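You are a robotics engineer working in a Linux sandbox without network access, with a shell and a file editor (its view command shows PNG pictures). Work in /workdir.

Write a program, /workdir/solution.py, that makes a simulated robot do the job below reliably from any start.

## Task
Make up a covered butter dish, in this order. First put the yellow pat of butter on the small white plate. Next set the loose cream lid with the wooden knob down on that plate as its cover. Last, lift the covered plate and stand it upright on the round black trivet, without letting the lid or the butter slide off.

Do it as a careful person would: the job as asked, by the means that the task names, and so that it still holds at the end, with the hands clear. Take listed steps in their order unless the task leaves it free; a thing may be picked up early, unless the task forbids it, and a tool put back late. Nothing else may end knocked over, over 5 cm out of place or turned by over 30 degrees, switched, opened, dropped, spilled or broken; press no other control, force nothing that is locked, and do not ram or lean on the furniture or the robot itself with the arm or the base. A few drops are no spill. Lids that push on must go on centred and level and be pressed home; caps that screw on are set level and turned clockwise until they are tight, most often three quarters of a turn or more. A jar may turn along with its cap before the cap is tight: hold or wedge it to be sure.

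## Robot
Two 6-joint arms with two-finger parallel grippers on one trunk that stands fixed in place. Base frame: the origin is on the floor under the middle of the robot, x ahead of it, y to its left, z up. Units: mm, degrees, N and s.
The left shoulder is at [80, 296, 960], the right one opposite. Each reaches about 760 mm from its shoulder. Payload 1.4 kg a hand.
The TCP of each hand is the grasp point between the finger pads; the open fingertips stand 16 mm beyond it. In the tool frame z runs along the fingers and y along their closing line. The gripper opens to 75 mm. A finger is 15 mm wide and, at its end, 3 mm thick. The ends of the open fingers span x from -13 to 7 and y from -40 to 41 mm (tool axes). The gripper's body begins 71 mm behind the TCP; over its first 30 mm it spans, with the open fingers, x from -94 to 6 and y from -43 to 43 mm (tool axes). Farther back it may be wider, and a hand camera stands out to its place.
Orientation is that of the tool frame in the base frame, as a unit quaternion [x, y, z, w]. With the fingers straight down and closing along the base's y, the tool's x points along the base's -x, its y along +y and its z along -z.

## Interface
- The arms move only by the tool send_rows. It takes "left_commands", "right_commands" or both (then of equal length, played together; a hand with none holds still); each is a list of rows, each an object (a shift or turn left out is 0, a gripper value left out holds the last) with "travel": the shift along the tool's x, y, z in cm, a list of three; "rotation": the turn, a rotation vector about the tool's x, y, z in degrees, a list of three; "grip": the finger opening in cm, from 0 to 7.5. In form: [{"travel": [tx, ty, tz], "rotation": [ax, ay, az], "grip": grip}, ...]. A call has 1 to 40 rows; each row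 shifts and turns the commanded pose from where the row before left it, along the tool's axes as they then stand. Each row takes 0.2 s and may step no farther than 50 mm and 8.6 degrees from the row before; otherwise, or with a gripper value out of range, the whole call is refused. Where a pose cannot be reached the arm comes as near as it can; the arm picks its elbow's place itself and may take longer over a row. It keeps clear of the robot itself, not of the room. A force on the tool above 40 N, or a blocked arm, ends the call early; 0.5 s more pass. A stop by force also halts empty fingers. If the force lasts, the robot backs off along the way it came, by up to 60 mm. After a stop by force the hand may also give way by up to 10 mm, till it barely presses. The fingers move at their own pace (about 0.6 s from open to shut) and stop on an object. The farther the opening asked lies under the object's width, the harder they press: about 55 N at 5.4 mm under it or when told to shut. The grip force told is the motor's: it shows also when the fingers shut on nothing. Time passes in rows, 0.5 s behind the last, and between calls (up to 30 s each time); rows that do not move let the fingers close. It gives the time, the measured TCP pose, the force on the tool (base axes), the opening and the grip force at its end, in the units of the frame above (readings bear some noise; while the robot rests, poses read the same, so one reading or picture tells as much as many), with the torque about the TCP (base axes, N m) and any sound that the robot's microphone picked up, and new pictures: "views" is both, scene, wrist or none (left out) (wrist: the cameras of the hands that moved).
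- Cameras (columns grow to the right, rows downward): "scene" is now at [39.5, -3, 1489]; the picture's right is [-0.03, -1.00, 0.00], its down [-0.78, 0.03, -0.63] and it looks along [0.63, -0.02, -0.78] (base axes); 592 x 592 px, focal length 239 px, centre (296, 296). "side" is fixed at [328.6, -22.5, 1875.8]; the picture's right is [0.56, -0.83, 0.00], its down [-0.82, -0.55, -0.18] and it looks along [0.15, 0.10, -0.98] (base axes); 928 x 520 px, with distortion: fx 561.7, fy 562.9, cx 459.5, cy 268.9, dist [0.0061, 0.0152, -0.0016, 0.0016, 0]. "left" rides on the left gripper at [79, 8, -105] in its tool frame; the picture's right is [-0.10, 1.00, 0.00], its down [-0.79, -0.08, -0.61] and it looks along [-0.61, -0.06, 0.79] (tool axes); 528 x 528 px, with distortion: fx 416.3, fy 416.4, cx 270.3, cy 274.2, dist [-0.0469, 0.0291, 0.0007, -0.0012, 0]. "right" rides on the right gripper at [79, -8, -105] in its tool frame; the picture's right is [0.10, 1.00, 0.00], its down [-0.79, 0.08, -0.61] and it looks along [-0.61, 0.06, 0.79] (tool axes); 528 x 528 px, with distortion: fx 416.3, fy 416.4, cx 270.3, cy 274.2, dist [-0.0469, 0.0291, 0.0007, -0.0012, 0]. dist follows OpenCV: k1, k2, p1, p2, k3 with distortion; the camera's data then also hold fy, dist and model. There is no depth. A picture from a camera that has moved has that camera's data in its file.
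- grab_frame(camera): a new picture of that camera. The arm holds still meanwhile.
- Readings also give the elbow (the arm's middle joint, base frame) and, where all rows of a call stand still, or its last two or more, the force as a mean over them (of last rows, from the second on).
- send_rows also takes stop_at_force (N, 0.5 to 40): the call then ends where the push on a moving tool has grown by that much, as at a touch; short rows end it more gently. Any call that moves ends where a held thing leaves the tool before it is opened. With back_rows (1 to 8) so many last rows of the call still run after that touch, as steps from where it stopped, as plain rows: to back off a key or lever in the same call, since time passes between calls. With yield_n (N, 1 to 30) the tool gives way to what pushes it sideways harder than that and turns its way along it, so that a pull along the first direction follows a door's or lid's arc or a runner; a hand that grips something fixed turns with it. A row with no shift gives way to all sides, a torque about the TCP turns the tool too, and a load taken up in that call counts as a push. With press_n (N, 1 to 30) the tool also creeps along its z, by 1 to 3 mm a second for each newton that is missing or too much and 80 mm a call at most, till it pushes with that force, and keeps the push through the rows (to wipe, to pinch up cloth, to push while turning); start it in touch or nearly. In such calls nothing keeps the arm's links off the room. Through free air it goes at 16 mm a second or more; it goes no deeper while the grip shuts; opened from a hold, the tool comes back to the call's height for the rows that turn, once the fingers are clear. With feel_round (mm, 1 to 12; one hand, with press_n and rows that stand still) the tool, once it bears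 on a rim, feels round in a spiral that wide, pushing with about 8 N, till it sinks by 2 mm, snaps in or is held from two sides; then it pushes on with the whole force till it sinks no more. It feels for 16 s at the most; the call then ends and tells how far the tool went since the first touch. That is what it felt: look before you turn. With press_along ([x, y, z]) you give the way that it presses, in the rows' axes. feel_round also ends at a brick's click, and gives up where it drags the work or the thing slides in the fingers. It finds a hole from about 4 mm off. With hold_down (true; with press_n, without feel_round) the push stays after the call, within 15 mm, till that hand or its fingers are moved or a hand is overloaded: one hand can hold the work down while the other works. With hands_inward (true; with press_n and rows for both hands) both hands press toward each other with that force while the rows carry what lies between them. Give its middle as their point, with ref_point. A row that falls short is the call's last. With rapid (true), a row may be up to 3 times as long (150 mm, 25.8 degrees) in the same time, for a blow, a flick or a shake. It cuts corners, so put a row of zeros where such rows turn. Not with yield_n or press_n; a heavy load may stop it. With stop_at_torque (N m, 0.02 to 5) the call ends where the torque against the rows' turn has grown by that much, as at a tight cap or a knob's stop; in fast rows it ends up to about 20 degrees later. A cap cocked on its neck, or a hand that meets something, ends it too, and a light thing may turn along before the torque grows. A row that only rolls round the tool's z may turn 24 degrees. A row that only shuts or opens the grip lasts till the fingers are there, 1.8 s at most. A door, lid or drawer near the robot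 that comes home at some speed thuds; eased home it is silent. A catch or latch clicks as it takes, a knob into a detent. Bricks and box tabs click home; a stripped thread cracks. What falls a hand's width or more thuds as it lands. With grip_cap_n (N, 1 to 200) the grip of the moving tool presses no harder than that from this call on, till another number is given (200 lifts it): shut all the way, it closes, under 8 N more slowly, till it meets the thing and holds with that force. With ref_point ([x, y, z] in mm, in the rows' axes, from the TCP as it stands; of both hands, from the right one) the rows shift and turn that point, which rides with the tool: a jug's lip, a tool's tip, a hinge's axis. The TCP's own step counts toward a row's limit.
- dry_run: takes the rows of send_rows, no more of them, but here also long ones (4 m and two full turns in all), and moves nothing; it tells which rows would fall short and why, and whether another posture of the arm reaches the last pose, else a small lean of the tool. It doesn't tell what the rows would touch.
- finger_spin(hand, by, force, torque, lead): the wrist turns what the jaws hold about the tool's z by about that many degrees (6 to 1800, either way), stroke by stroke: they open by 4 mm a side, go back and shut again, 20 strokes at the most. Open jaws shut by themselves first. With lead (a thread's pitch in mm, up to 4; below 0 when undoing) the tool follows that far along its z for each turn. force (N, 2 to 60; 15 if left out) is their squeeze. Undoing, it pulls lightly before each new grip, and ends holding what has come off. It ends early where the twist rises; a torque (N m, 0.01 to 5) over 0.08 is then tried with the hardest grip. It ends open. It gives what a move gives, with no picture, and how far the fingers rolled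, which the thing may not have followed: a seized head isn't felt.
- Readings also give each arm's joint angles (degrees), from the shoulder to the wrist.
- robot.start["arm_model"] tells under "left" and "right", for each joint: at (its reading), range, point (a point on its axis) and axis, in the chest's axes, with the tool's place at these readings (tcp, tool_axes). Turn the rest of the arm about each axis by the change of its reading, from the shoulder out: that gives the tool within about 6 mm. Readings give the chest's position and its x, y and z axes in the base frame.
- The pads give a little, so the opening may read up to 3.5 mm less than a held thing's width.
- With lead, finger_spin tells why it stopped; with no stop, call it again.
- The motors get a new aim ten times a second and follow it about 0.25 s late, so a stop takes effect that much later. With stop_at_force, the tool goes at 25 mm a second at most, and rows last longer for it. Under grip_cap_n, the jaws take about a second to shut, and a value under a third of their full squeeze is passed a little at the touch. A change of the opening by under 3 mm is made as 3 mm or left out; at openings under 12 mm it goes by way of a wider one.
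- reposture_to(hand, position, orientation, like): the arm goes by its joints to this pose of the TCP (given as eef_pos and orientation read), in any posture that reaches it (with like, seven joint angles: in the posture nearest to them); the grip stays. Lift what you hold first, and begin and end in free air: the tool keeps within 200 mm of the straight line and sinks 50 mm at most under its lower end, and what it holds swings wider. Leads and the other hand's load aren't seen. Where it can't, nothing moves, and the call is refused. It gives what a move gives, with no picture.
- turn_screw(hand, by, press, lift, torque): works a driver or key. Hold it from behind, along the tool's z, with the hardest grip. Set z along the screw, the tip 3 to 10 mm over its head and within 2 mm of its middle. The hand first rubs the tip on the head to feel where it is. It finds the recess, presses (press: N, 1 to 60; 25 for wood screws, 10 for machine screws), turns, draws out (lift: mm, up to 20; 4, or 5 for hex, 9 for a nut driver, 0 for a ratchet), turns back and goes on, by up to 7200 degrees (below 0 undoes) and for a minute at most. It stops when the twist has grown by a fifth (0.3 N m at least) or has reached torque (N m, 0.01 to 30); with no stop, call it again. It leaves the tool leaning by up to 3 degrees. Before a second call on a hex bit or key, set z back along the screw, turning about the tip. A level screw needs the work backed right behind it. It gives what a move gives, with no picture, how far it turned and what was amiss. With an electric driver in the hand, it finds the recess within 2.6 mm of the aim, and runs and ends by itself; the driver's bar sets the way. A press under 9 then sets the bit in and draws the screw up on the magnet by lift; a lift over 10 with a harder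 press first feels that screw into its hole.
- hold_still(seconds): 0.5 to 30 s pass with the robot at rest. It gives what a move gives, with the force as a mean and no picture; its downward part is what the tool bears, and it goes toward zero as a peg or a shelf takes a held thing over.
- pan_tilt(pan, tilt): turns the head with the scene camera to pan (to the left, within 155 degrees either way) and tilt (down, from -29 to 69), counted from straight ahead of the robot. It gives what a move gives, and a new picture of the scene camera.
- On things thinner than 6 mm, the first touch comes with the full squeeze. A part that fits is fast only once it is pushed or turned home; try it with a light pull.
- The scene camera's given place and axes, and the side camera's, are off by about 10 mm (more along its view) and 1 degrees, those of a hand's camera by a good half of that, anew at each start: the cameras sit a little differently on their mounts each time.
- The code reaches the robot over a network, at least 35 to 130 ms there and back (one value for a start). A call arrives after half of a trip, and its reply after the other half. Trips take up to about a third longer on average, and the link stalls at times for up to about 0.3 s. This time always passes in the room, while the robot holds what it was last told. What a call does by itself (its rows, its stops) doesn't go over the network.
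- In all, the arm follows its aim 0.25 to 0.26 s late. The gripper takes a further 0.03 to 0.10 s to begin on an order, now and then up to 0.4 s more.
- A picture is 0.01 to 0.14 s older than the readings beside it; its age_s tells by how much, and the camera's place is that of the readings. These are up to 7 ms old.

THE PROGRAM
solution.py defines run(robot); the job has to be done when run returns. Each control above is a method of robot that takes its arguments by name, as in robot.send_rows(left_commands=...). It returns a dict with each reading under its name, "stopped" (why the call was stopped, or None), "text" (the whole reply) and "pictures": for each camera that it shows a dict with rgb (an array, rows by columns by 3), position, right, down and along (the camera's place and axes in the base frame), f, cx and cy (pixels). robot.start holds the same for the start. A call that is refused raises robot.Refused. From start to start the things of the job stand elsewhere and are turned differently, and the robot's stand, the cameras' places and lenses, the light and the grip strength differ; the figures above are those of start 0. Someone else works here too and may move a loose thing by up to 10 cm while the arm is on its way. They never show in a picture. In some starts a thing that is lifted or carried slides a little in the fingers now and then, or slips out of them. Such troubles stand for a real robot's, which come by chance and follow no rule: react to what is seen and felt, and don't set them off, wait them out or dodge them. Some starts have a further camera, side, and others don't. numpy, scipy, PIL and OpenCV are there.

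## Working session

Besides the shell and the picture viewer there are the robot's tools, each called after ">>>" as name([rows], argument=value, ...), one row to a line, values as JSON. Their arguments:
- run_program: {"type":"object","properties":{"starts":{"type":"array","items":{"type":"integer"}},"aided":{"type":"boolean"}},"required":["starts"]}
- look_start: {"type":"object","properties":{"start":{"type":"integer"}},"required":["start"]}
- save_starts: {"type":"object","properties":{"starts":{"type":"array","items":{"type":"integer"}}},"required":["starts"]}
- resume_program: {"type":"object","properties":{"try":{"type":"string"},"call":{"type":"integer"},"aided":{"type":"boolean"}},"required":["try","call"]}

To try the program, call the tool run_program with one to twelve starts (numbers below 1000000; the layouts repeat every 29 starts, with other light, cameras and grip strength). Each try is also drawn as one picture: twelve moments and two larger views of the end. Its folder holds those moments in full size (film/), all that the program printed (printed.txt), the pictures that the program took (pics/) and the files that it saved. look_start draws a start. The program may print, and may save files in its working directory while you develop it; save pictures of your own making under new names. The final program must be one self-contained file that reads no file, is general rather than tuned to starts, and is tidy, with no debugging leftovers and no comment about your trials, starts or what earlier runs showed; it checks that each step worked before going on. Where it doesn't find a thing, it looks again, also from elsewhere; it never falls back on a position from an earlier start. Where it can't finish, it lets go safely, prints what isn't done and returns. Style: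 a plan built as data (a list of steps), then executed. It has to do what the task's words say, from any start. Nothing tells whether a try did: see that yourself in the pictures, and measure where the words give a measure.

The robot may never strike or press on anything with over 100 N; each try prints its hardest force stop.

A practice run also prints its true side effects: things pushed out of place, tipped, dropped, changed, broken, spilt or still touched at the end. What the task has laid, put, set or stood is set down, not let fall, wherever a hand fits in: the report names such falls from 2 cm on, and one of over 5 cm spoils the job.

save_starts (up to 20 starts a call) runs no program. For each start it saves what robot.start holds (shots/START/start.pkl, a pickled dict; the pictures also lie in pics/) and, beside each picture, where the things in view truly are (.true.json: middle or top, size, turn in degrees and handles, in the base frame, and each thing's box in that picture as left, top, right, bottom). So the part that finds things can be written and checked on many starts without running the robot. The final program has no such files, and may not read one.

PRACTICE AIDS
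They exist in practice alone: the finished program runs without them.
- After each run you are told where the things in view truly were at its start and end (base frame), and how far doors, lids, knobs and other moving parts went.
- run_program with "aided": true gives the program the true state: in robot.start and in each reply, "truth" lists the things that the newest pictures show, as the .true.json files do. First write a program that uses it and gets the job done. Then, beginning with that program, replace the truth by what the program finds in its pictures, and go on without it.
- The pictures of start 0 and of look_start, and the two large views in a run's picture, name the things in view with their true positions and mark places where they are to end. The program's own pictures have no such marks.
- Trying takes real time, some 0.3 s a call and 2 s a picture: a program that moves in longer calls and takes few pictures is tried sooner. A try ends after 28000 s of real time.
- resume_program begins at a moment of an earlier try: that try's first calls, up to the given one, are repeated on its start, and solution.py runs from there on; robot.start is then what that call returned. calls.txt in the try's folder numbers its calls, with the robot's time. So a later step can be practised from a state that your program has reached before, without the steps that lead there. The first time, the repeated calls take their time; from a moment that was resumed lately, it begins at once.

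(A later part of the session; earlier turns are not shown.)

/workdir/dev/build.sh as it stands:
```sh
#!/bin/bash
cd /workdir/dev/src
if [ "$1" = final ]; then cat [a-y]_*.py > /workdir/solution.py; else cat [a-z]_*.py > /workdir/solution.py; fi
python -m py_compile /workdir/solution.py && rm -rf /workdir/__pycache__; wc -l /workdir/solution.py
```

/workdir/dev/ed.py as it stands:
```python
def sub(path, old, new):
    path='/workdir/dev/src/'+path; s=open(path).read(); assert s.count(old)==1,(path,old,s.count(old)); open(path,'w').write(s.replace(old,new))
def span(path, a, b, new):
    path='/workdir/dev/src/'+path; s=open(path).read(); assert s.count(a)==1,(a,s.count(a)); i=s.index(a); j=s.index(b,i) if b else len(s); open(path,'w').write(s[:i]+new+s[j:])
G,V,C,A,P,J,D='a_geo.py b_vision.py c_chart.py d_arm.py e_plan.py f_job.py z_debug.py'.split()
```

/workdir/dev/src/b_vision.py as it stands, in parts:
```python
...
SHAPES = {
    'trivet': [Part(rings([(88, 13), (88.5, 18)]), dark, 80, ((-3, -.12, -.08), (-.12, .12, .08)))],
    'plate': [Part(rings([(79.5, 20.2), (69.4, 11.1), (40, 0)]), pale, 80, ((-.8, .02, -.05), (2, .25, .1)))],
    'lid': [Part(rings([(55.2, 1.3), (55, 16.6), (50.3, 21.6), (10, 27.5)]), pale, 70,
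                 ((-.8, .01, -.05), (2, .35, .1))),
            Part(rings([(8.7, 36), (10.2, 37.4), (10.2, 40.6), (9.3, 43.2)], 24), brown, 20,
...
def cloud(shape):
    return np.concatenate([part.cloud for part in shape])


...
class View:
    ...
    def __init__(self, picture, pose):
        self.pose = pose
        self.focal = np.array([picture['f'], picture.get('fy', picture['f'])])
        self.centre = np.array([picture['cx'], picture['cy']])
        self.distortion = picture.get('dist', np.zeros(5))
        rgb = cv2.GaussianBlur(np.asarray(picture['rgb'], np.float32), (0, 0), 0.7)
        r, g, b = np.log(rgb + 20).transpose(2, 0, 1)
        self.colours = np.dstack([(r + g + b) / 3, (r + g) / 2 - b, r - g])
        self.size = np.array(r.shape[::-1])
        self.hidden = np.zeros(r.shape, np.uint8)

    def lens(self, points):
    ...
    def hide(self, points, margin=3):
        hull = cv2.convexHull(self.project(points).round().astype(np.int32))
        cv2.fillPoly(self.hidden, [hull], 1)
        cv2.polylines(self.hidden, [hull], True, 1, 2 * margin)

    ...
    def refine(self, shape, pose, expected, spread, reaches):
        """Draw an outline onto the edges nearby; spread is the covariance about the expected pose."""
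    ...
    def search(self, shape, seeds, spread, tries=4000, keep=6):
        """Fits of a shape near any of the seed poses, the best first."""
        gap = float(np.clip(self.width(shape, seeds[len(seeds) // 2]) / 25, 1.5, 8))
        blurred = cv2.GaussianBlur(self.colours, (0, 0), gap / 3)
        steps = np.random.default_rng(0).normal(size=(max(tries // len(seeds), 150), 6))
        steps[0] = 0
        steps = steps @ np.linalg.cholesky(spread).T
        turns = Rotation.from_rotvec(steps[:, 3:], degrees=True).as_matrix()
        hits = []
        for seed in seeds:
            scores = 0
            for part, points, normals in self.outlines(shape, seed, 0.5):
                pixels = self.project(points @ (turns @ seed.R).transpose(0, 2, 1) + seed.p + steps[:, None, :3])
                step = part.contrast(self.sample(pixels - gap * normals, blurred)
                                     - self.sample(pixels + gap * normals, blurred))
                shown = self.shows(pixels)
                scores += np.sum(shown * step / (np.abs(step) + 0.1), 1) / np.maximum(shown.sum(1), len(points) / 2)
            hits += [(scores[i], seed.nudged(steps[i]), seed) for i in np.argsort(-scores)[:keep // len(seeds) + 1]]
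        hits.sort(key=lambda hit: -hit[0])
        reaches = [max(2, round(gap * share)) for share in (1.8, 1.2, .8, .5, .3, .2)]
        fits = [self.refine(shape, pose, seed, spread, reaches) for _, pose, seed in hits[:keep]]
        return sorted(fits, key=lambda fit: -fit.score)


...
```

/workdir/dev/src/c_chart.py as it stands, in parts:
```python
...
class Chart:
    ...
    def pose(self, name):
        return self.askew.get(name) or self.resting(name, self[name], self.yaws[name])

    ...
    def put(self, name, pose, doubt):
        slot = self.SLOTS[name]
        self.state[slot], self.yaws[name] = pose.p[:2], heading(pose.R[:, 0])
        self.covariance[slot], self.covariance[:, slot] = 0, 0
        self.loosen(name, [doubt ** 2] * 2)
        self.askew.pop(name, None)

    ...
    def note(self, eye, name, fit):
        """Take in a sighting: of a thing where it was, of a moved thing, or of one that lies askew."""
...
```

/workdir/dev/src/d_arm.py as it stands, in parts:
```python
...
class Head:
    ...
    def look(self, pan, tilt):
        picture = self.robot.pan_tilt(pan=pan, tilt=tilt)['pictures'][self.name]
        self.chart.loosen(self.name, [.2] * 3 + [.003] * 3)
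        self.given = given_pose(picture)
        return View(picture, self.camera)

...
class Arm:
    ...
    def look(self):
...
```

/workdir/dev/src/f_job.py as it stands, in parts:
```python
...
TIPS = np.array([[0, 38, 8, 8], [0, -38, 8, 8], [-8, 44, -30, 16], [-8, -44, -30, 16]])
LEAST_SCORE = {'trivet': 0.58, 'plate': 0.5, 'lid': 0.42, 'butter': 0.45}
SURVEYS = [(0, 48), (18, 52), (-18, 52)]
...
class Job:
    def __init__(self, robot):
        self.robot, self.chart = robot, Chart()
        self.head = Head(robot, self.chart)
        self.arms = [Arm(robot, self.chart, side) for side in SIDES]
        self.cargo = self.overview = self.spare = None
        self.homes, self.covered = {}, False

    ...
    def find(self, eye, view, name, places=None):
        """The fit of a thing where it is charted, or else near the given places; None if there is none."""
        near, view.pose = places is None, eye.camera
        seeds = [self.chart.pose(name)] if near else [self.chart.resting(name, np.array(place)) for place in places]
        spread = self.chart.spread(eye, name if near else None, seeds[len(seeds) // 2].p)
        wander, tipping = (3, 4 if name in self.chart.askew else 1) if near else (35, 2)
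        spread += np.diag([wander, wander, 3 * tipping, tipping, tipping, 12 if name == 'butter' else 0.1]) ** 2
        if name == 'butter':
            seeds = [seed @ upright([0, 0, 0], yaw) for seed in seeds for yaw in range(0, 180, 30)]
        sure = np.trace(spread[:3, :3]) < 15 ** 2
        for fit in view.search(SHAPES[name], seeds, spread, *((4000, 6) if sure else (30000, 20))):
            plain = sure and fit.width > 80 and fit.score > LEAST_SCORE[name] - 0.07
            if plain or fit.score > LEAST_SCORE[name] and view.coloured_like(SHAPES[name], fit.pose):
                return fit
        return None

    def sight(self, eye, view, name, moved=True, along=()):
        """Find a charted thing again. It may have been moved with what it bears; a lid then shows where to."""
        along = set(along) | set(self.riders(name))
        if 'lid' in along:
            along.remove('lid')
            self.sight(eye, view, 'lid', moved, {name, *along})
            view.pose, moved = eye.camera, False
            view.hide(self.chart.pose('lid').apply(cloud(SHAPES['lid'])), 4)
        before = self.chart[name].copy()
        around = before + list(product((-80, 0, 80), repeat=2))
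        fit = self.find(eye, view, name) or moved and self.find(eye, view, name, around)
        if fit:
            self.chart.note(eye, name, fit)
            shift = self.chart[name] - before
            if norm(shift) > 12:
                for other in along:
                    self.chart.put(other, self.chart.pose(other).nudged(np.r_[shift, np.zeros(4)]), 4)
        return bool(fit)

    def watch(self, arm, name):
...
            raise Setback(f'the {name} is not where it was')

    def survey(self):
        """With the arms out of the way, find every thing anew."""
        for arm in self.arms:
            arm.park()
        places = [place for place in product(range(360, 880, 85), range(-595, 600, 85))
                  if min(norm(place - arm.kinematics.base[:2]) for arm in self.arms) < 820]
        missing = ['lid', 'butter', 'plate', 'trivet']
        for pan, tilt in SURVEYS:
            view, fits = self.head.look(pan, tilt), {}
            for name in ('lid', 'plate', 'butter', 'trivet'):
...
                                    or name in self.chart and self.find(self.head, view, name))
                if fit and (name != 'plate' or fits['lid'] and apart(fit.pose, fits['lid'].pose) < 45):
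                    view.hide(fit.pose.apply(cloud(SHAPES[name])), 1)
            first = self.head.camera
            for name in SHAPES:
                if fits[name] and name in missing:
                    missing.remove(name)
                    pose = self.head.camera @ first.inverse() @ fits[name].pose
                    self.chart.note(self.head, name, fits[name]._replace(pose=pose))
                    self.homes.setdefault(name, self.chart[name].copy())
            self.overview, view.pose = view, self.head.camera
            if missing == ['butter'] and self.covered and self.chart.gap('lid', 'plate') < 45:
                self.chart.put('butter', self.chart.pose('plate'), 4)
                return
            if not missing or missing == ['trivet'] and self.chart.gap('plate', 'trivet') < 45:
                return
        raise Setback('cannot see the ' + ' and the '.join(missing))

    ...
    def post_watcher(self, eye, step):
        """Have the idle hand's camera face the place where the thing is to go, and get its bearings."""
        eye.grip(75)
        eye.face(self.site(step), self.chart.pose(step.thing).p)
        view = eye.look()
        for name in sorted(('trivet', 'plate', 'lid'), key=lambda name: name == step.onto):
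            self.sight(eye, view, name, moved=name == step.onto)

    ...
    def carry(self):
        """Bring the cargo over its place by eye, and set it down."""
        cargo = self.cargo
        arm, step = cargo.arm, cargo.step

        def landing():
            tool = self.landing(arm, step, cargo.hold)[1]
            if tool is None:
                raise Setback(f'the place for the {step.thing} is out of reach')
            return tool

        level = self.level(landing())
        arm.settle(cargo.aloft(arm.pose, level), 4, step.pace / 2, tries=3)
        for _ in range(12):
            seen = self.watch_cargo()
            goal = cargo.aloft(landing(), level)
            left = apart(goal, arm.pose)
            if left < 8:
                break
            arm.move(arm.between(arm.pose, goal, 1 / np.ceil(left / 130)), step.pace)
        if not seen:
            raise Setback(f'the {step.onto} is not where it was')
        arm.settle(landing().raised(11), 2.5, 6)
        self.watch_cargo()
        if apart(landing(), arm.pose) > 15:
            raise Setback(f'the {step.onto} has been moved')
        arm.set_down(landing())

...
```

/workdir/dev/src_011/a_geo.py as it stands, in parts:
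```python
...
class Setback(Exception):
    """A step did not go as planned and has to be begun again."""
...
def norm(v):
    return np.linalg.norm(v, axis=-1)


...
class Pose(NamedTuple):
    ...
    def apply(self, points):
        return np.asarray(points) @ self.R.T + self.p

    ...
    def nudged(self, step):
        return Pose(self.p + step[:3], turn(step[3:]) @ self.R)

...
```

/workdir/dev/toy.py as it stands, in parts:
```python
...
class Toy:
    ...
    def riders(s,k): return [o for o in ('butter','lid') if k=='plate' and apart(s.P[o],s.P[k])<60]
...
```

View /workdir/pics/m.png

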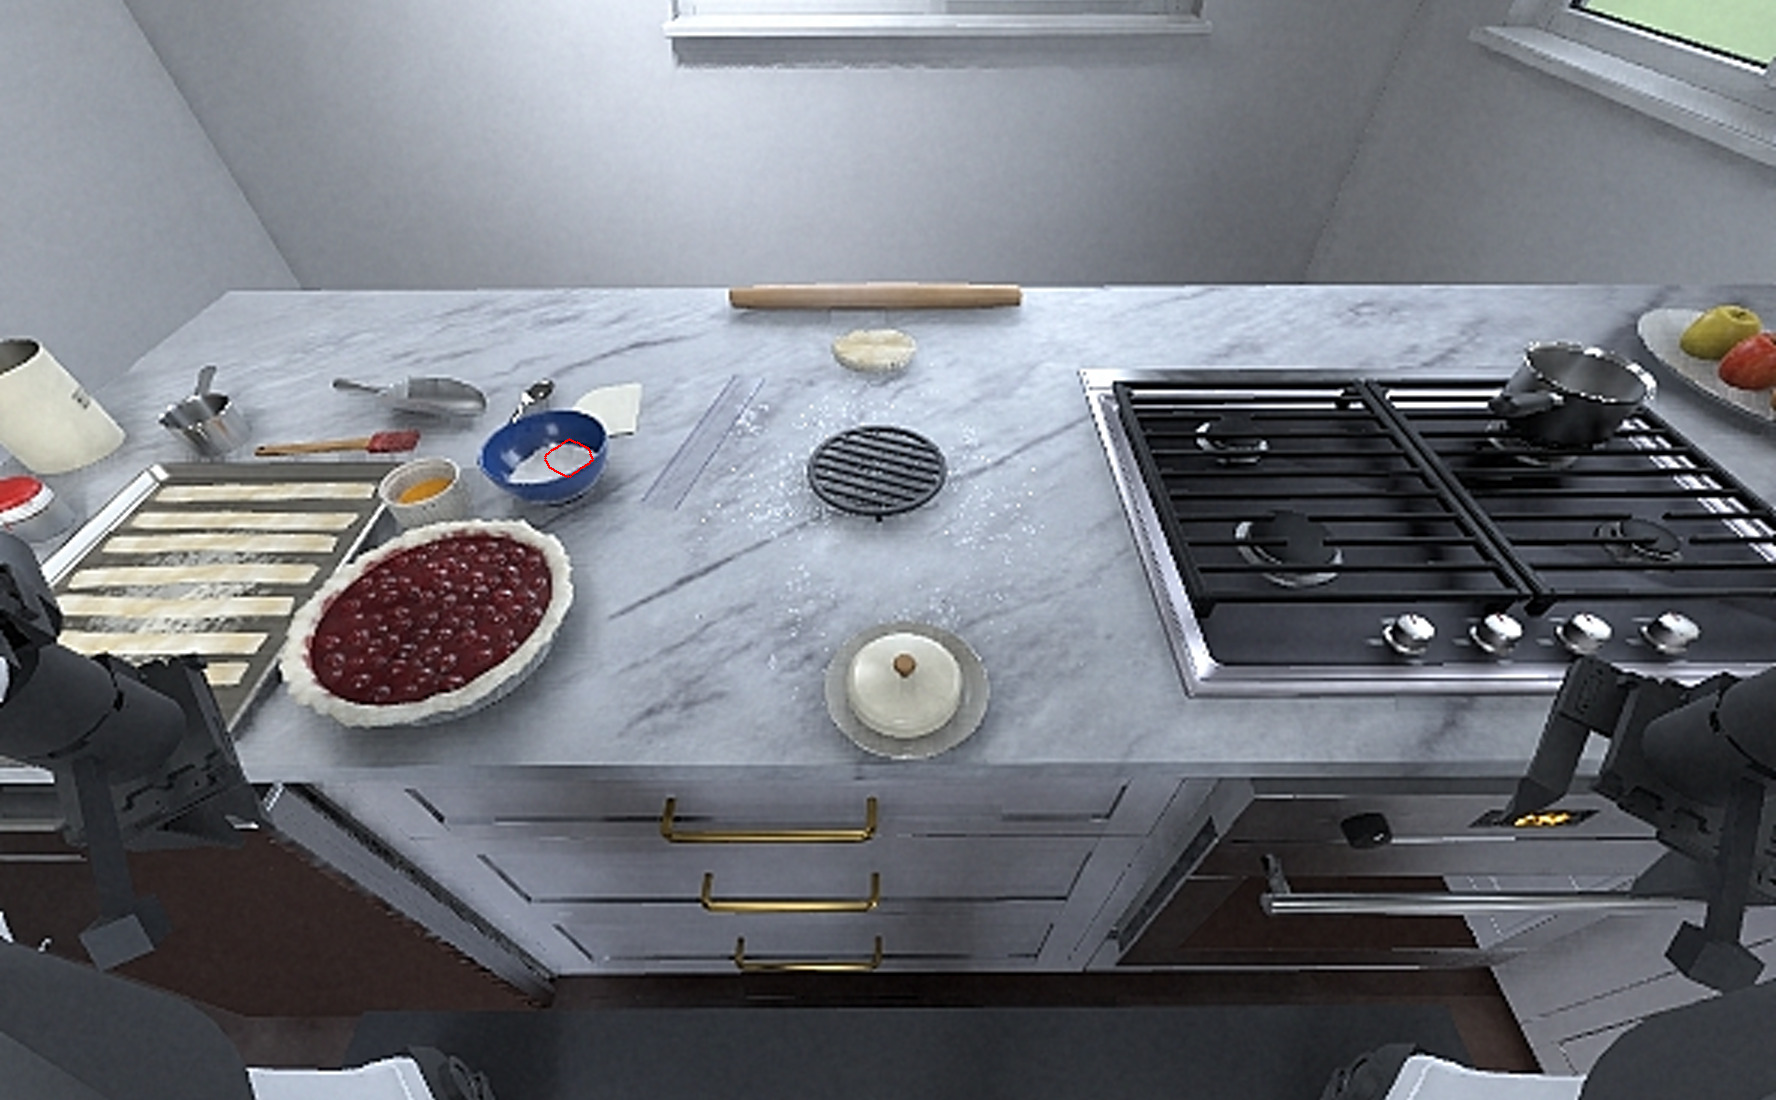

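```bash
cd /workdir/dev; python - <<'E'
from ed import *
sub(V,"""        return sorted(fits, key=lambda fit: -fit.score)""","""        fits.append(self.refine(shape, seeds[0], seeds[0], spread, (3, 2, 2)))
        return sorted(fits, key=lambda fit: -fit.score)""")
sub(V,"""        self.hidden = np.zeros(r.shape, np.uint8)
""","""        self.hidden, self.sought = np.zeros(r.shape, np.uint8), set()
""")
sub(J,"LEAST_SCORE = {'trivet': 0.58, 'plate': 0.5, 'lid': 0.42, 'butter': 0.45}","LEAST_SCORE = {'trivet': 0.6, 'plate': 0.52, 'lid': 0.48, 'butter': 0.5}")
sub(J,"fit.score > LEAST_SCORE[name] - 0.07","fit.score > LEAST_SCORE[name] - 0.1")
span(J,"    def sight(self","    def watch(self",'''    def sight(self, eye, view, name, moved=True, along=()):
        """Find a charted thing again. It may have been moved with what it bears; a lid then shows where to."""
        along = {*along, *self.riders(name)}
        if 'lid' in along:
            along.remove('lid')
            if 'lid' not in view.sought:
                self.sight(eye, view, 'lid', moved, {name, *along})
        before = self.chart[name].copy()
        around = before + list(product((-80, 0, 80), repeat=2))
        fit = self.find(eye, view, name) or moved and self.find(eye, view, name, around)
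        if fit:
            self.chart.note(eye, name, fit)
            shift = self.chart[name] - before
            if norm(shift) > 12:
                for other in along:
                    self.chart.put(other, self.chart.pose(other).nudged(np.r_[shift, np.zeros(4)]), 4)
        view.pose = eye.camera
        view.hide(self.chart.pose(name).apply(cloud(SHAPES[name])), 4)
        view.sought.add(name)
        return bool(fit)

''')
sub(J,"""        for name in sorted(('trivet', 'plate', 'lid'), key=lambda name: name == step.onto):""","""        for name in ('lid', 'plate', 'trivet'):""")
sub(J,"""        places = [place for place in product(range(360, 880, 85), range(-595, 600, 85))
                  if min(norm(place - arm.kinematics.base[:2]) for arm in self.arms) < 820]
        missing = ['lid', 'butter', 'plate', 'trivet']
        for pan, tilt in SURVEYS:
            view, fits = self.head.look(pan, tilt), {}
""","""        bases = np.array([arm.kinematics.base[:2] for arm in self.arms])
        grid = [place for place in product(range(360, 880, 85), range(-595, 600, 85))
                if norm(bases - place).min() < 820]
        known = np.array([*self.homes.values(), *(self.chart[name] for name in self.homes)])
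        missing = ['lid', 'butter', 'plate', 'trivet']
        for pan, tilt in SURVEYS:
            view, fits = self.head.look(pan, tilt), {}
            everywhere = not self.homes or (pan, tilt) != SURVEYS[0]
            places = [place for place in grid if everywhere or norm(known - place).min() < 150]
""")
sub(J,"""        if not seen:
            raise Setback(f'the {step.onto} is not where it was')
""","""        if not seen and step.onto not in self.doubted:
            self.doubted.add(step.onto)
            raise Setback(f'the {step.onto} is not where it was')
""")
sub(J,"self.homes, self.covered = {}, False","self.homes, self.doubted, self.covered = {}, set(), False")
E
./build.sh; (head -6 toys.txt; tail -2 toys.txt) | xargs -P2 -L1 python toy.py 2>&1 | cut -c1-200 | grep -v '^The cov'
```

```text
1274 /workdir/solution.py
1 {'move_butter': (60, -60, 200)} calls 128 ['moved butter', 'butter fell -1', 'lid fell -3', 'plate fell -2'] gaps [2, 3, 4] held False
2 {'move_plate': (50, 70, 200)} calls 158 ['moved plate', 'butter fell -4', 'lid fell -4', 'lid fell -2', 'plate fell -5'] gaps [7, 4, 4] held False
3 {'move_lid': (-60, 60, 150)} calls 129 ['butter fell -2', 'moved lid', 'lid fell -3', 'plate fell -4'] gaps [2, 2, 6] held False
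4 {'move_trivet': (-40, 80, 250)} calls 120 ['butter fell -2', 'lid fell -3', 'moved trivet', 'plate fell -3'] gaps [2, 2, 5] held False
Setback: the right arm was stopped: left the tool
6 {'slip_butter': 60} calls 148 ['butter fell 35', 'butter fell -2', 'lid fell -3', 'plate fell -2'] gaps [1, 2, 3] held False
Setback: the left arm was stopped: left the tool
7 {'slip_lid': 90} calls 179 ['butter fell -2', 'lid fell 45', 'lid fell -7', 'lid fell -3', 'plate fell -2'] gaps [1, 3, 5] held False
12 {'move_trivet': (30, -70, 90)} calls 123 ['butter fell -1', 'lid fell -3', 'plate fell -2'] gaps [1, 2, 4] held False
13 {'move_plate': (40, -50, 60)} calls 126 ['moved plate', 'butter fell -1', 'lid fell -3', 'plate fell -3'] gaps [1, 3, 5] held False
```

```bash
cd /workdir/dev; ls; wc -l src/*; cat build.sh; cat src/e_plan.py src/f_job.py
```

```text
base.py
bot.py
brief.sh
build.sh
dish.pkl
ds.py
e1.py
e2.py
e3.py
e4.py
ed.py
fits.pkl
held.pkl
holds.pkl
kin.py
lag.py
lib.py
mont.py
mount.pkl
near.pkl
plate.pkl
show.py
src
src_009
src_011
t1.py
t2.py
t3.py
t4.py
t5.py
tints.pkl
toy.py
toys.txt
u1.py
u2.py
u3.py
u4.py
u5.py
v1.py
vis0.py
vis1.py
w1.py
w2.py
w3.py
w4.py
w5.py
w6.py
x1.py
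x10.py
x2.py
x3.py
x3.txt
x4.py
x5.py
x6.py
x7.py
x8.py
x9.py
z1.py
  161 src/a_geo.py
  248 src/b_vision.py
  111 src/c_chart.py
  187 src/d_arm.py
   59 src/e_plan.py
  421 src/f_job.py
   87 src/z_debug.py
 1274 total
#!/bin/bash
cd /workdir/dev/src
if [ "$1" = final ]; then cat [a-y]_*.py > /workdir/solution.py; else cat [a-z]_*.py > /workdir/solution.py; fi
python -m py_compile /workdir/solution.py && rm -rf /workdir/__pycache__; wc -l /workdir/solution.py
# ---------------------------------------------------------------- the plan

def pinch(point, R, pad=(-1, 0, 7)):
    """The tool pose that has a spot of the finger pads at a point."""
    return Pose(point - R @ pad, R)


# Each kind of grip yields costs, and tool poses about a level thing at the origin.
def grips_on_block(yaw, bearing, sign):
    for lean, face, skew in product((*range(15, 50, 5), 48, 51, 54), range(4), (0, -10, 10, -20, 20)):
        aside = wrap(yaw + 90 * face + skew - bearing)
        if abs(aside) < 50:
            yield (0.3 * abs(lean - 20) + 0.02 * skew ** 2 + 0.1 * abs(aside),
                   pinch(max(14, lean / 3) * UP, facing(bearing + aside, lean)))


def grips_on_knob(yaw, bearing, sign):
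    for lean, skew in product(range(15, 60, 5), (0, -20, 20)):
        yield 0.3 * abs(lean - 20) + 0.2 * abs(skew), pinch(40 * UP, facing(bearing + skew, lean))


def grips_on_rim(yaw, bearing, sign):
    for lean, skew in product((58, 61), (0, -15, 15, -30, 30, -45, 45)):
        rim = 20.7 * UP - 78.7 * toward(bearing + skew)
        yield lean - 58 + 0.2 * abs(skew), pinch(rim, facing(bearing + skew, lean, -90 * sign), (-2, 0, 1))


@dataclass(frozen=True)
class Step:
    words: str
    thing: str
    onto: str | None        # None: a free spot on the counter
    within: float           # how near the support's middle the thing has to end
    grips: Callable
    stations: dict          # the fingers' opening at each distance from the grip on the way in
    held: tuple             # the range of the opening with the thing between the fingers
    squeeze: float          # N
    mass: float             # kg
    height: float           # of the thing over the counter while it is carried
    pace: float             # mm a row while it is carried
    droop: float            # how far it may tip while it is carried
    leeway: tuple           # how far it may be set down short (mm) and leaning (degrees)
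    riders: tuple = ()      # what is carried along


PLAN = [
    Step('put the butter on the plate', 'butter', 'plate', within=15, grips=grips_on_block,
         stations={45: 70, 22: 70, 0: 70}, held=(30, 58), squeeze=3.5,
         mass=0.03, height=34, pace=18, droop=40, leeway=(5, 10)),
    Step('cover the plate with the lid', 'lid', 'plate', within=10, grips=grips_on_knob,
         stations={45: 46, 22: 46, 0: 46}, held=(6, 25), squeeze=35,
         mass=0.08, height=42, pace=15, droop=25, leeway=(0, 4)),
    Step('stand the covered plate on the trivet', 'plate', 'trivet', within=30, grips=grips_on_rim,
         stations={45: 28, 24: 28, 11: 28, 0: 16}, held=(0.5, 9), squeeze=200,
         mass=0.4, height=35, pace=9, droop=9, leeway=(22, 0), riders=('lid', 'butter')),
]
ASIDE = {step.thing: replace(step, words=f'set the {step.thing} aside', onto=None) for step in PLAN}


# ---------------------------------------------------------------- carrying it out

# Balls that hold the hand, in the tool frame: x, y, z and radius.
BODY = np.array([[86, 0, -114, 17], [-16, 22, -88, 22], [-16, -22, -88, 22], [-44, 0, -150, 45]])
TIPS = np.array([[0, 38, 8, 8], [0, -38, 8, 8], [-8, 44, -30, 16], [-8, -44, -30, 16]])
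LEAST_SCORE = {'trivet': 0.6, 'plate': 0.52, 'lid': 0.48, 'butter': 0.5}
SURVEYS = [(0, 48), (18, 52), (-18, 52)]


@dataclass
class Cargo:
    """What a hand holds."""
    arm: Arm
    step: Step
    taken: Pose     # of the tool as the fingers shut
    origin: float   # the level that the thing was taken from
    hold: Pose      # of the thing in the tool frame
    riders: dict    # their poses in the thing's frame

    @property
    def pose(self):
        return self.arm.pose @ self.hold

    @property
    def gripped(self):
        return self.step.held[0] < self.arm.opening < self.step.held[1]

    @property
    def shape(self):
        """The thing's parts; a plate's include the lid on it."""
        cover = SHAPES['lid'] if 'lid' in self.riders else []
        return SHAPES[self.step.thing] + [part._replace(cloud=self.riders['lid'].apply(part.cloud)) for part in cover]

    def aloft(self, tool, level):
        """The tool pose raised or lowered until the thing's lowest point is at this level."""
        return tool.raised(level - (tool @ self.hold).apply(cloud(self.shape))[:, 2].min())

    def check(self, view):
        """See how the thing sits in the fingers: as before, unless another seat fits clearly better."""
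        pose, spin = self.pose, 12 if self.step.thing == 'butter' else 1
        fit = view.refine(self.shape, pose, pose, np.diag([1.5, 1.5, 1.5, 1, 1, spin / 4]) ** 2, (8, 6, 4, 3, 2))
        swing = 8 * swings(np.eye(3), self.arm.pose.p, pose.p)
        slid = view.search(self.shape, [pose], swing @ swing.T + np.diag([4, 4, 4, 1, 1, spin]) ** 2, 12000, 10)[0]
        if slid.score > fit.score + 0.08:
            fit = slid
        if fit.score > 0.36:
            self.hold = self.arm.pose.inverse() @ fit.pose
        if not self.gripped:
            raise Setback(f'the {self.step.thing} is not in the fingers')
        if self.pose.tilt() > self.step.droop:
            raise Setback(f'the {self.step.thing} has tipped in the fingers')


class Job:
    def __init__(self, robot):
        self.robot, self.chart = robot, Chart()
        self.head = Head(robot, self.chart)
        self.arms = [Arm(robot, self.chart, side) for side in SIDES]
        self.cargo = self.overview = self.spare = None
        self.homes, self.doubted, self.covered = {}, set(), False

    # Seeing

    def riders(self, name):
        """What stands on a thing, with its pose in that thing's frame."""
        return {other: self.chart.pose(name).inverse() @ self.chart.pose(other)
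                for other, (support, within, _) in RESTS.items()
                if support == name == 'plate' and self.chart.gap(other, name) < within}

    def find(self, eye, view, name, places=None):
        """The fit of a thing where it is charted, or else near the given places; None if there is none."""
        near, view.pose = places is None, eye.camera
        seeds = [self.chart.pose(name)] if near else [self.chart.resting(name, np.array(place)) for place in places]
        spread = self.chart.spread(eye, name if near else None, seeds[len(seeds) // 2].p)
        wander, tipping = (3, 4 if name in self.chart.askew else 1) if near else (35, 2)
        spread += np.diag([wander, wander, 3 * tipping, tipping, tipping, 12 if name == 'butter' else 0.1]) ** 2
        if name == 'butter':
            seeds = [seed @ upright([0, 0, 0], yaw) for seed in seeds for yaw in range(0, 180, 30)]
        sure = np.trace(spread[:3, :3]) < 15 ** 2
        for fit in view.search(SHAPES[name], seeds, spread, *((4000, 6) if sure else (30000, 20))):
            plain = sure and fit.width > 80 and fit.score > LEAST_SCORE[name] - 0.1
            if plain or fit.score > LEAST_SCORE[name] and view.coloured_like(SHAPES[name], fit.pose):
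                return fit
        return None

    def sight(self, eye, view, name, moved=True, along=()):
        """Find a charted thing again. It may have been moved with what it bears; a lid then shows where to."""
        along = {*along, *self.riders(name)}
        if 'lid' in along:
            along.remove('lid')
            if 'lid' not in view.sought:
                self.sight(eye, view, 'lid', moved, {name, *along})
        before = self.chart[name].copy()
        around = before + list(product((-80, 0, 80), repeat=2))
        fit = self.find(eye, view, name) or moved and self.find(eye, view, name, around)
        if fit:
            self.chart.note(eye, name, fit)
            shift = self.chart[name] - before
            if norm(shift) > 12:
                for other in along:
                    self.chart.put(other, self.chart.pose(other).nudged(np.r_[shift, np.zeros(4)]), 4)
        view.pose = eye.camera
        view.hide(self.chart.pose(name).apply(cloud(SHAPES[name])), 4)
        view.sought.add(name)
        return bool(fit)

    def watch(self, arm, name):
        if not self.sight(arm, arm.look(), name):
            raise Setback(f'the {name} is not where it was')

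    def survey(self):
        """With the arms out of the way, find every thing anew."""
        for arm in self.arms:
            arm.park()
        bases = np.array([arm.kinematics.base[:2] for arm in self.arms])
        grid = [place for place in product(range(360, 880, 85), range(-595, 600, 85))
                if norm(bases - place).min() < 820]
        known = np.array([*self.homes.values(), *(self.chart[name] for name in self.homes)])
        missing = ['lid', 'butter', 'plate', 'trivet']
        for pan, tilt in SURVEYS:
            view, fits = self.head.look(pan, tilt), {}
            everywhere = not self.homes or (pan, tilt) != SURVEYS[0]
            places = [place for place in grid if everywhere or norm(known - place).min() < 150]
            for name in ('lid', 'plate', 'butter', 'trivet'):
                fit = fits[name] = (self.find(self.head, view, name, places)
                                    or name in self.chart and self.find(self.head, view, name))
                if fit and (name != 'plate' or fits['lid'] and apart(fit.pose, fits['lid'].pose) < 45):
                    view.hide(fit.pose.apply(cloud(SHAPES[name])), 1)
            first = self.head.camera
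            for name in SHAPES:
                if fits[name] and name in missing:
                    missing.remove(name)
                    pose = self.head.camera @ first.inverse() @ fits[name].pose
                    self.chart.note(self.head, name, fits[name]._replace(pose=pose))
                    self.homes.setdefault(name, self.chart[name].copy())
            self.overview, view.pose = view, self.head.camera
            if missing == ['butter'] and self.covered and self.chart.gap('lid', 'plate') < 45:
                self.chart.put('butter', self.chart.pose('plate'), 4)
                return
            if not missing or missing == ['trivet'] and self.chart.gap('plate', 'trivet') < 45:
                return
        raise Setback('cannot see the ' + ' and the '.join(missing))

    def other(self, arm):
        return self.arms[1 - self.arms.index(arm)]

    def post_watcher(self, eye, step):
        """Have the idle hand's camera face the place where the thing is to go, and get its bearings."""
        eye.grip(75)
        eye.face(self.site(step), self.chart.pose(step.thing).p)
        view = eye.look()
        for name in ('lid', 'plate', 'trivet'):
            self.sight(eye, view, name, moved=name == step.onto)

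    def watch_cargo(self):
        """See how the thing sits in the fingers and where it is to go; tell whether that place was seen."""
        cargo = self.cargo
        arm, step, eye = cargo.arm, cargo.step, self.other(cargo.arm)
        near = arm.look()
        cargo.check(near)
        if not step.onto:
            return True
        far = eye.look()
        for *centre, radius in BODY:
            far.hide(arm.pose.apply(centre) + radius * unit(rounded_block((2, 2, 2), 1) - UP))
        for finger in fingers(arm.opening):
            far.hide(arm.pose.apply(finger), 1)
        if apart(cargo.pose, self.chart.pose(step.onto)) < 170:
            fit = far.search(cargo.shape, [cargo.pose], np.diag([7., 7, 7, 2, 2, 2]) ** 2)[0]
            if fit.score > 0.45:
                self.chart.note_held(eye, arm, cargo.pose, fit)
        for view, camera in ((far, eye.camera), (near, arm.camera)):
            view.pose = camera
            view.hide(cargo.pose.apply(cloud(cargo.shape)))
        return self.sight(eye, far, step.onto) or self.sight(arm, near, step.onto, moved=False)

    # Choosing poses

    def site(self, step):
        """Where the thing's base is to come."""
        return self.chart.resting(step.thing, self.chart[step.onto] if step.onto else self.spare).p

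    def free_spot(self, name):
        """A bare spot among the things' first places, as near as can be to both arms."""
        shares = np.array([s for s in product(range(7), repeat=len(self.homes)) if sum(s) == 6]) / 6
        spots = np.c_[shares @ list(self.homes.values()), np.full(len(shares), self.chart.counter)]
        radius, view = EXTENTS[name][0], self.overview
        disc = rings([(share * (radius + 10), 0) for share in (.3, .6, .8, 1)], 24)
        pixels = view.project(spots[:, None] + disc)
        colours, shown = view.sample(pixels), view.shows(pixels)
        odd = np.any(np.abs(colours - np.median(colours[shown], 0)) > [.45, .08, .06], -1) & shown
        costs = 3000 * odd.mean(1) + np.max([norm((spots - arm.kinematics.base)[:, :2]) for arm in self.arms], 0)
        for other in SHAPES:
            if other != name and other not in self.riders(name):
                gaps = norm(spots[:, :2] - self.chart[other]) - radius - EXTENTS[other][0]
                costs += 30 * np.maximum(30 - gaps, 0)
        return spots[costs.argmin(), :2]

    def clearance(self, tool, step):
        """The least gap between the hand and the counter or a thing that the step does not touch."""
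        gaps = [np.min(tool.apply(BODY[:, :3])[:, 2] - BODY[:, 3]) - self.chart.counter]
        for name in SHAPES:
            if name in self.chart and name not in (step.thing, *step.riders):
                touched = name == step.onto or self.chart.gap(name, step.onto) < 45
                balls = BODY if touched else np.r_[BODY, TIPS]
                x, y, z = (tool.apply(balls[:, :3]) - self.chart.pose(name).p).T
                radius, height = EXTENTS[name]
                gaps.append(np.min(np.maximum(np.hypot(x, y) - radius, z - height) - balls[:, 3]))
        return min(gaps)

    def strain(self, arm, step, tool):
        """The cost of working at a pose; it is infinite where the arm cannot."""
        margin = min(map(arm.margin, (tool, tool.raised(step.height))))
        if margin < 3:
            return np.inf
        return 0.012 * max(40 - margin, 0) ** 2 + 0.1 * max(18 - self.clearance(tool, step), 0) ** 2

    def landing(self, arm, step, hold):
        """The cost and the tool pose for setting a held thing down."""
        point = self.site(step)
        bearing = arm.kinematics.bearing(point)
        out, best = toward(bearing), (np.inf, None)
        for share, skew in product((0, .5, 1), (0, -15, 15, -30, 30, -45, 45)):
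            short, lean = share * np.array(step.leeway)
            R = turn(lean * np.cross(out, UP)) @ turn((bearing + skew - heading(hold.R[2])) * UP)
            tool, cost = Pose(point - short * out, R) @ hold.inverse(), 12 * share + 0.15 * abs(skew)
            if cost < best[0]:
                best = cheapest([best, (cost + self.strain(arm, step, tool), tool)])
        return best

    def grasp(self, step, arms):
        """The arm and the tool pose that best serve both taking the thing and setting it down."""
        pose, best = self.chart.pose(step.thing), (np.inf, None, None)
        yaw = heading((pose.tipping().inverse() @ pose).R[:, 0])
        for arm in arms:
            for cost, grip in step.grips(yaw, arm.kinematics.bearing(pose.p), SIDES[arm.name]):
                tool = pose.tipping() @ grip
                cost += self.strain(arm, step, tool) + 0.1 * norm(tool.minus(arm.pose)[3:]) * (len(arms) == 1)
                if cost < best[0] and arm.margin(tool.backed(45)) > 0:
                    cost += self.landing(arm, step, tool.inverse() @ pose)[0]
                    best = cheapest([best, (cost, arm, tool)])
        if best[1] is None:
            raise Setback(f'no arm can reach far enough to {step.words}')
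        return best[1:]

    # Handling

    def lookout(self, arm, tool):
        """A pose over and short of a grip, from which the hand camera sees the thing."""
        poses = [tool.backed(back).raised(up) for back, up in ((110, 15), (90, 25), (70, 35), (50, 45), (45, 20))]
        return next((pose for pose in poses if arm.margin(pose) > 3), tool.backed(45))

    def approach(self, arm, step, tool):
        """Bring the open fingers round a thing by eye; false where it has been moved meanwhile."""
        first = self.chart.pose(step.thing)

        def goal():
            pose = self.chart.pose(step.thing)
            yaw = (heading(pose.R[:, 0]) - heading(first.R[:, 0]) + 45) % 90 - 45
            return Pose(pose.p, turn(yaw * UP) @ first.R) @ first.inverse() @ tool

        for back, opening in step.stations.items():
            far = back == max(step.stations)
            if abs(opening - arm.opening) > 3:
                arm.grip(opening)
            arm.settle(goal().backed(back + 7), 5, 25 if far else 12, tries=1 if far else 2)
            arm.settle(goal().backed(back), 5 if far else 2)
            self.watch(arm, step.thing)
            if norm(goal().backed(back).p - arm.pose.p) > (18 if back > 20 else 7):
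                return False
        arm.settle(goal(), 2.5, tries=3)
        return norm(goal().p - arm.pose.p) < 5

    def take(self, step):
        arm, tool = self.grasp(step, self.arms)
        if step.onto:
            self.post_watcher(self.other(arm), step)
        arm.grip(max(40, *step.stations.values()))
        for _ in range(4):
            arm.move(self.lookout(arm, tool))
            before = self.chart.pose(step.thing)
            self.watch(arm, step.thing)
            tool = self.grasp(step, [arm])[1]
            if apart(before, self.chart.pose(step.thing)) < 30:
                if self.approach(arm, step, tool):
                    break
                arm.move(arm.pose.backed(30), 12)
                tool = self.grasp(step, [arm])[1]
        else:
            raise Setback(f'cannot bring the fingers round the {step.thing}')
        pose = self.chart.pose(step.thing)
        self.cargo = Cargo(arm, step, arm.pose, pose.p[2], arm.pose.inverse() @ pose, self.riders(step.thing))
        for name in (step.thing, *self.cargo.riders):
            self.chart.forget(name)
        arm.grip(0, step.squeeze)
        if not self.cargo.gripped:
            raise Setback(f'the fingers missed the {step.thing}')
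        arm.load = step.mass, self.cargo.hold.p

    def level(self, goal):
        """The lowest level at which the cargo and the hand pass clear of everything on the way to a goal."""
        cargo = self.cargo
        arm, step = cargo.arm, cargo.step
        way = [arm.between(arm.pose, goal, share) for share in np.linspace(0, 1, 12)]
        levels = max(self.chart.counter + step.height, cargo.origin + 15) + np.arange(0, 32, 8)
        for level in levels:
            tools = [cargo.aloft(tool, level) for tool in way]
            if all(self.clearance(tool, step) > 14 and arm.margin(tool) > 0 for tool in tools):
                return level
        return levels[0]

    def carry(self):
        """Bring the cargo over its place by eye, and set it down."""
        cargo = self.cargo
        arm, step = cargo.arm, cargo.step

        def landing():
            tool = self.landing(arm, step, cargo.hold)[1]
            if tool is None:
                raise Setback(f'the place for the {step.thing} is out of reach')
            return tool

        level = self.level(landing())
        arm.settle(cargo.aloft(arm.pose, level), 4, step.pace / 2, tries=3)
        for _ in range(12):
            seen = self.watch_cargo()
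            goal = cargo.aloft(landing(), level)
            left = apart(goal, arm.pose)
            if left < 8:
                break
            arm.move(arm.between(arm.pose, goal, 1 / np.ceil(left / 130)), step.pace)
        if not seen and step.onto not in self.doubted:
            self.doubted.add(step.onto)
            raise Setback(f'the {step.onto} is not where it was')
        arm.settle(landing().raised(11), 2.5, 6)
        self.watch_cargo()
        if apart(landing(), arm.pose) > 15:
            raise Setback(f'the {step.onto} has been moved')
        arm.set_down(landing())

    def release(self):
        cargo, self.cargo = self.cargo, None
        arm, step, pose = cargo.arm, cargo.step, cargo.pose
        arm.load = arm.EMPTY
        arm.grip(min(arm.opening + 16, step.stations[0]))
        self.chart.put(step.thing, pose, 5)
        for name, seat in cargo.riders.items():
            self.chart.put(name, pose @ seat, 5)
        tool = arm.pose
        arm.move(tool.backed(35), 8)
        arm.move(self.lookout(arm, tool), 20)
        view = arm.look()
        for name in filter(None, (step.thing, step.onto)):
            self.sight(arm, view, name, moved=False)

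    def recover(self):
        """After a setback: put what is still held back where it came from, and let go."""
        cargo = self.cargo
        if not cargo:
            return
        arm, pace = cargo.arm, cargo.step.pace
        try:
            arm.send([{}] * 6)
            if cargo.gripped:
                if apart(arm.pose, cargo.taken) > 10:
                    level = self.level(cargo.taken)
                    arm.settle(cargo.aloft(arm.pose, level), 4, pace / 2, tries=2)
                    arm.move(cargo.aloft(cargo.taken, level), pace)
                arm.set_down(cargo.taken)
        finally:
            self.release()

    # The course of the job

    def undone(self, plan):
        """The steps still to do. Once a step is done, those before it are not redone for a few millimetres."""
        left, grace = [], 0
        for step in reversed(plan):
            if self.chart.gap(step.thing, step.onto) < step.within + grace and step.thing not in self.chart.askew:
                grace = 6
            else:
                left.insert(0, step)
        return left

    def prepare(self, step):
        """The step itself, or the setting aside of something that has to come first."""
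        options = [step, ASIDE[step.thing], ASIDE['plate']]
        on_plate = self.chart.gap('lid', 'plate')
        if on_plate < 135 and (step.thing == 'butter' or step.thing == 'lid' and on_plate > 20):
            options = [ASIDE['lid'], ASIDE['plate']]
        for option in options:
            self.spare = None if option.onto else self.free_spot(option.thing)
            try:
                self.grasp(option, self.arms)
                return option
            except Setback:
                continue
        raise Setback(f'no arm can reach far enough to {step.words}')

    def execute(self, plan, rounds=14):
        """Look, do the first step that is not yet done, and look again."""
        left = plan
        for spare_rounds in reversed(range(rounds)):
            try:
                self.recover()
                self.survey()
                left = self.undone(plan)
                if not left or spare_rounds < 2:
                    break
                step = self.prepare(left[0])
                self.take(step)
                self.covered = self.covered or step is PLAN[1]
                self.carry()
                self.release()
            except (Setback, self.robot.Refused) as setback:
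                print('Setback:', setback)
        print('Not done: ' + '; '.join(step.words for step in left) if left else 'The covered dish is on the trivet.')


def run(robot):
    Job(robot).execute(PLAN)
```

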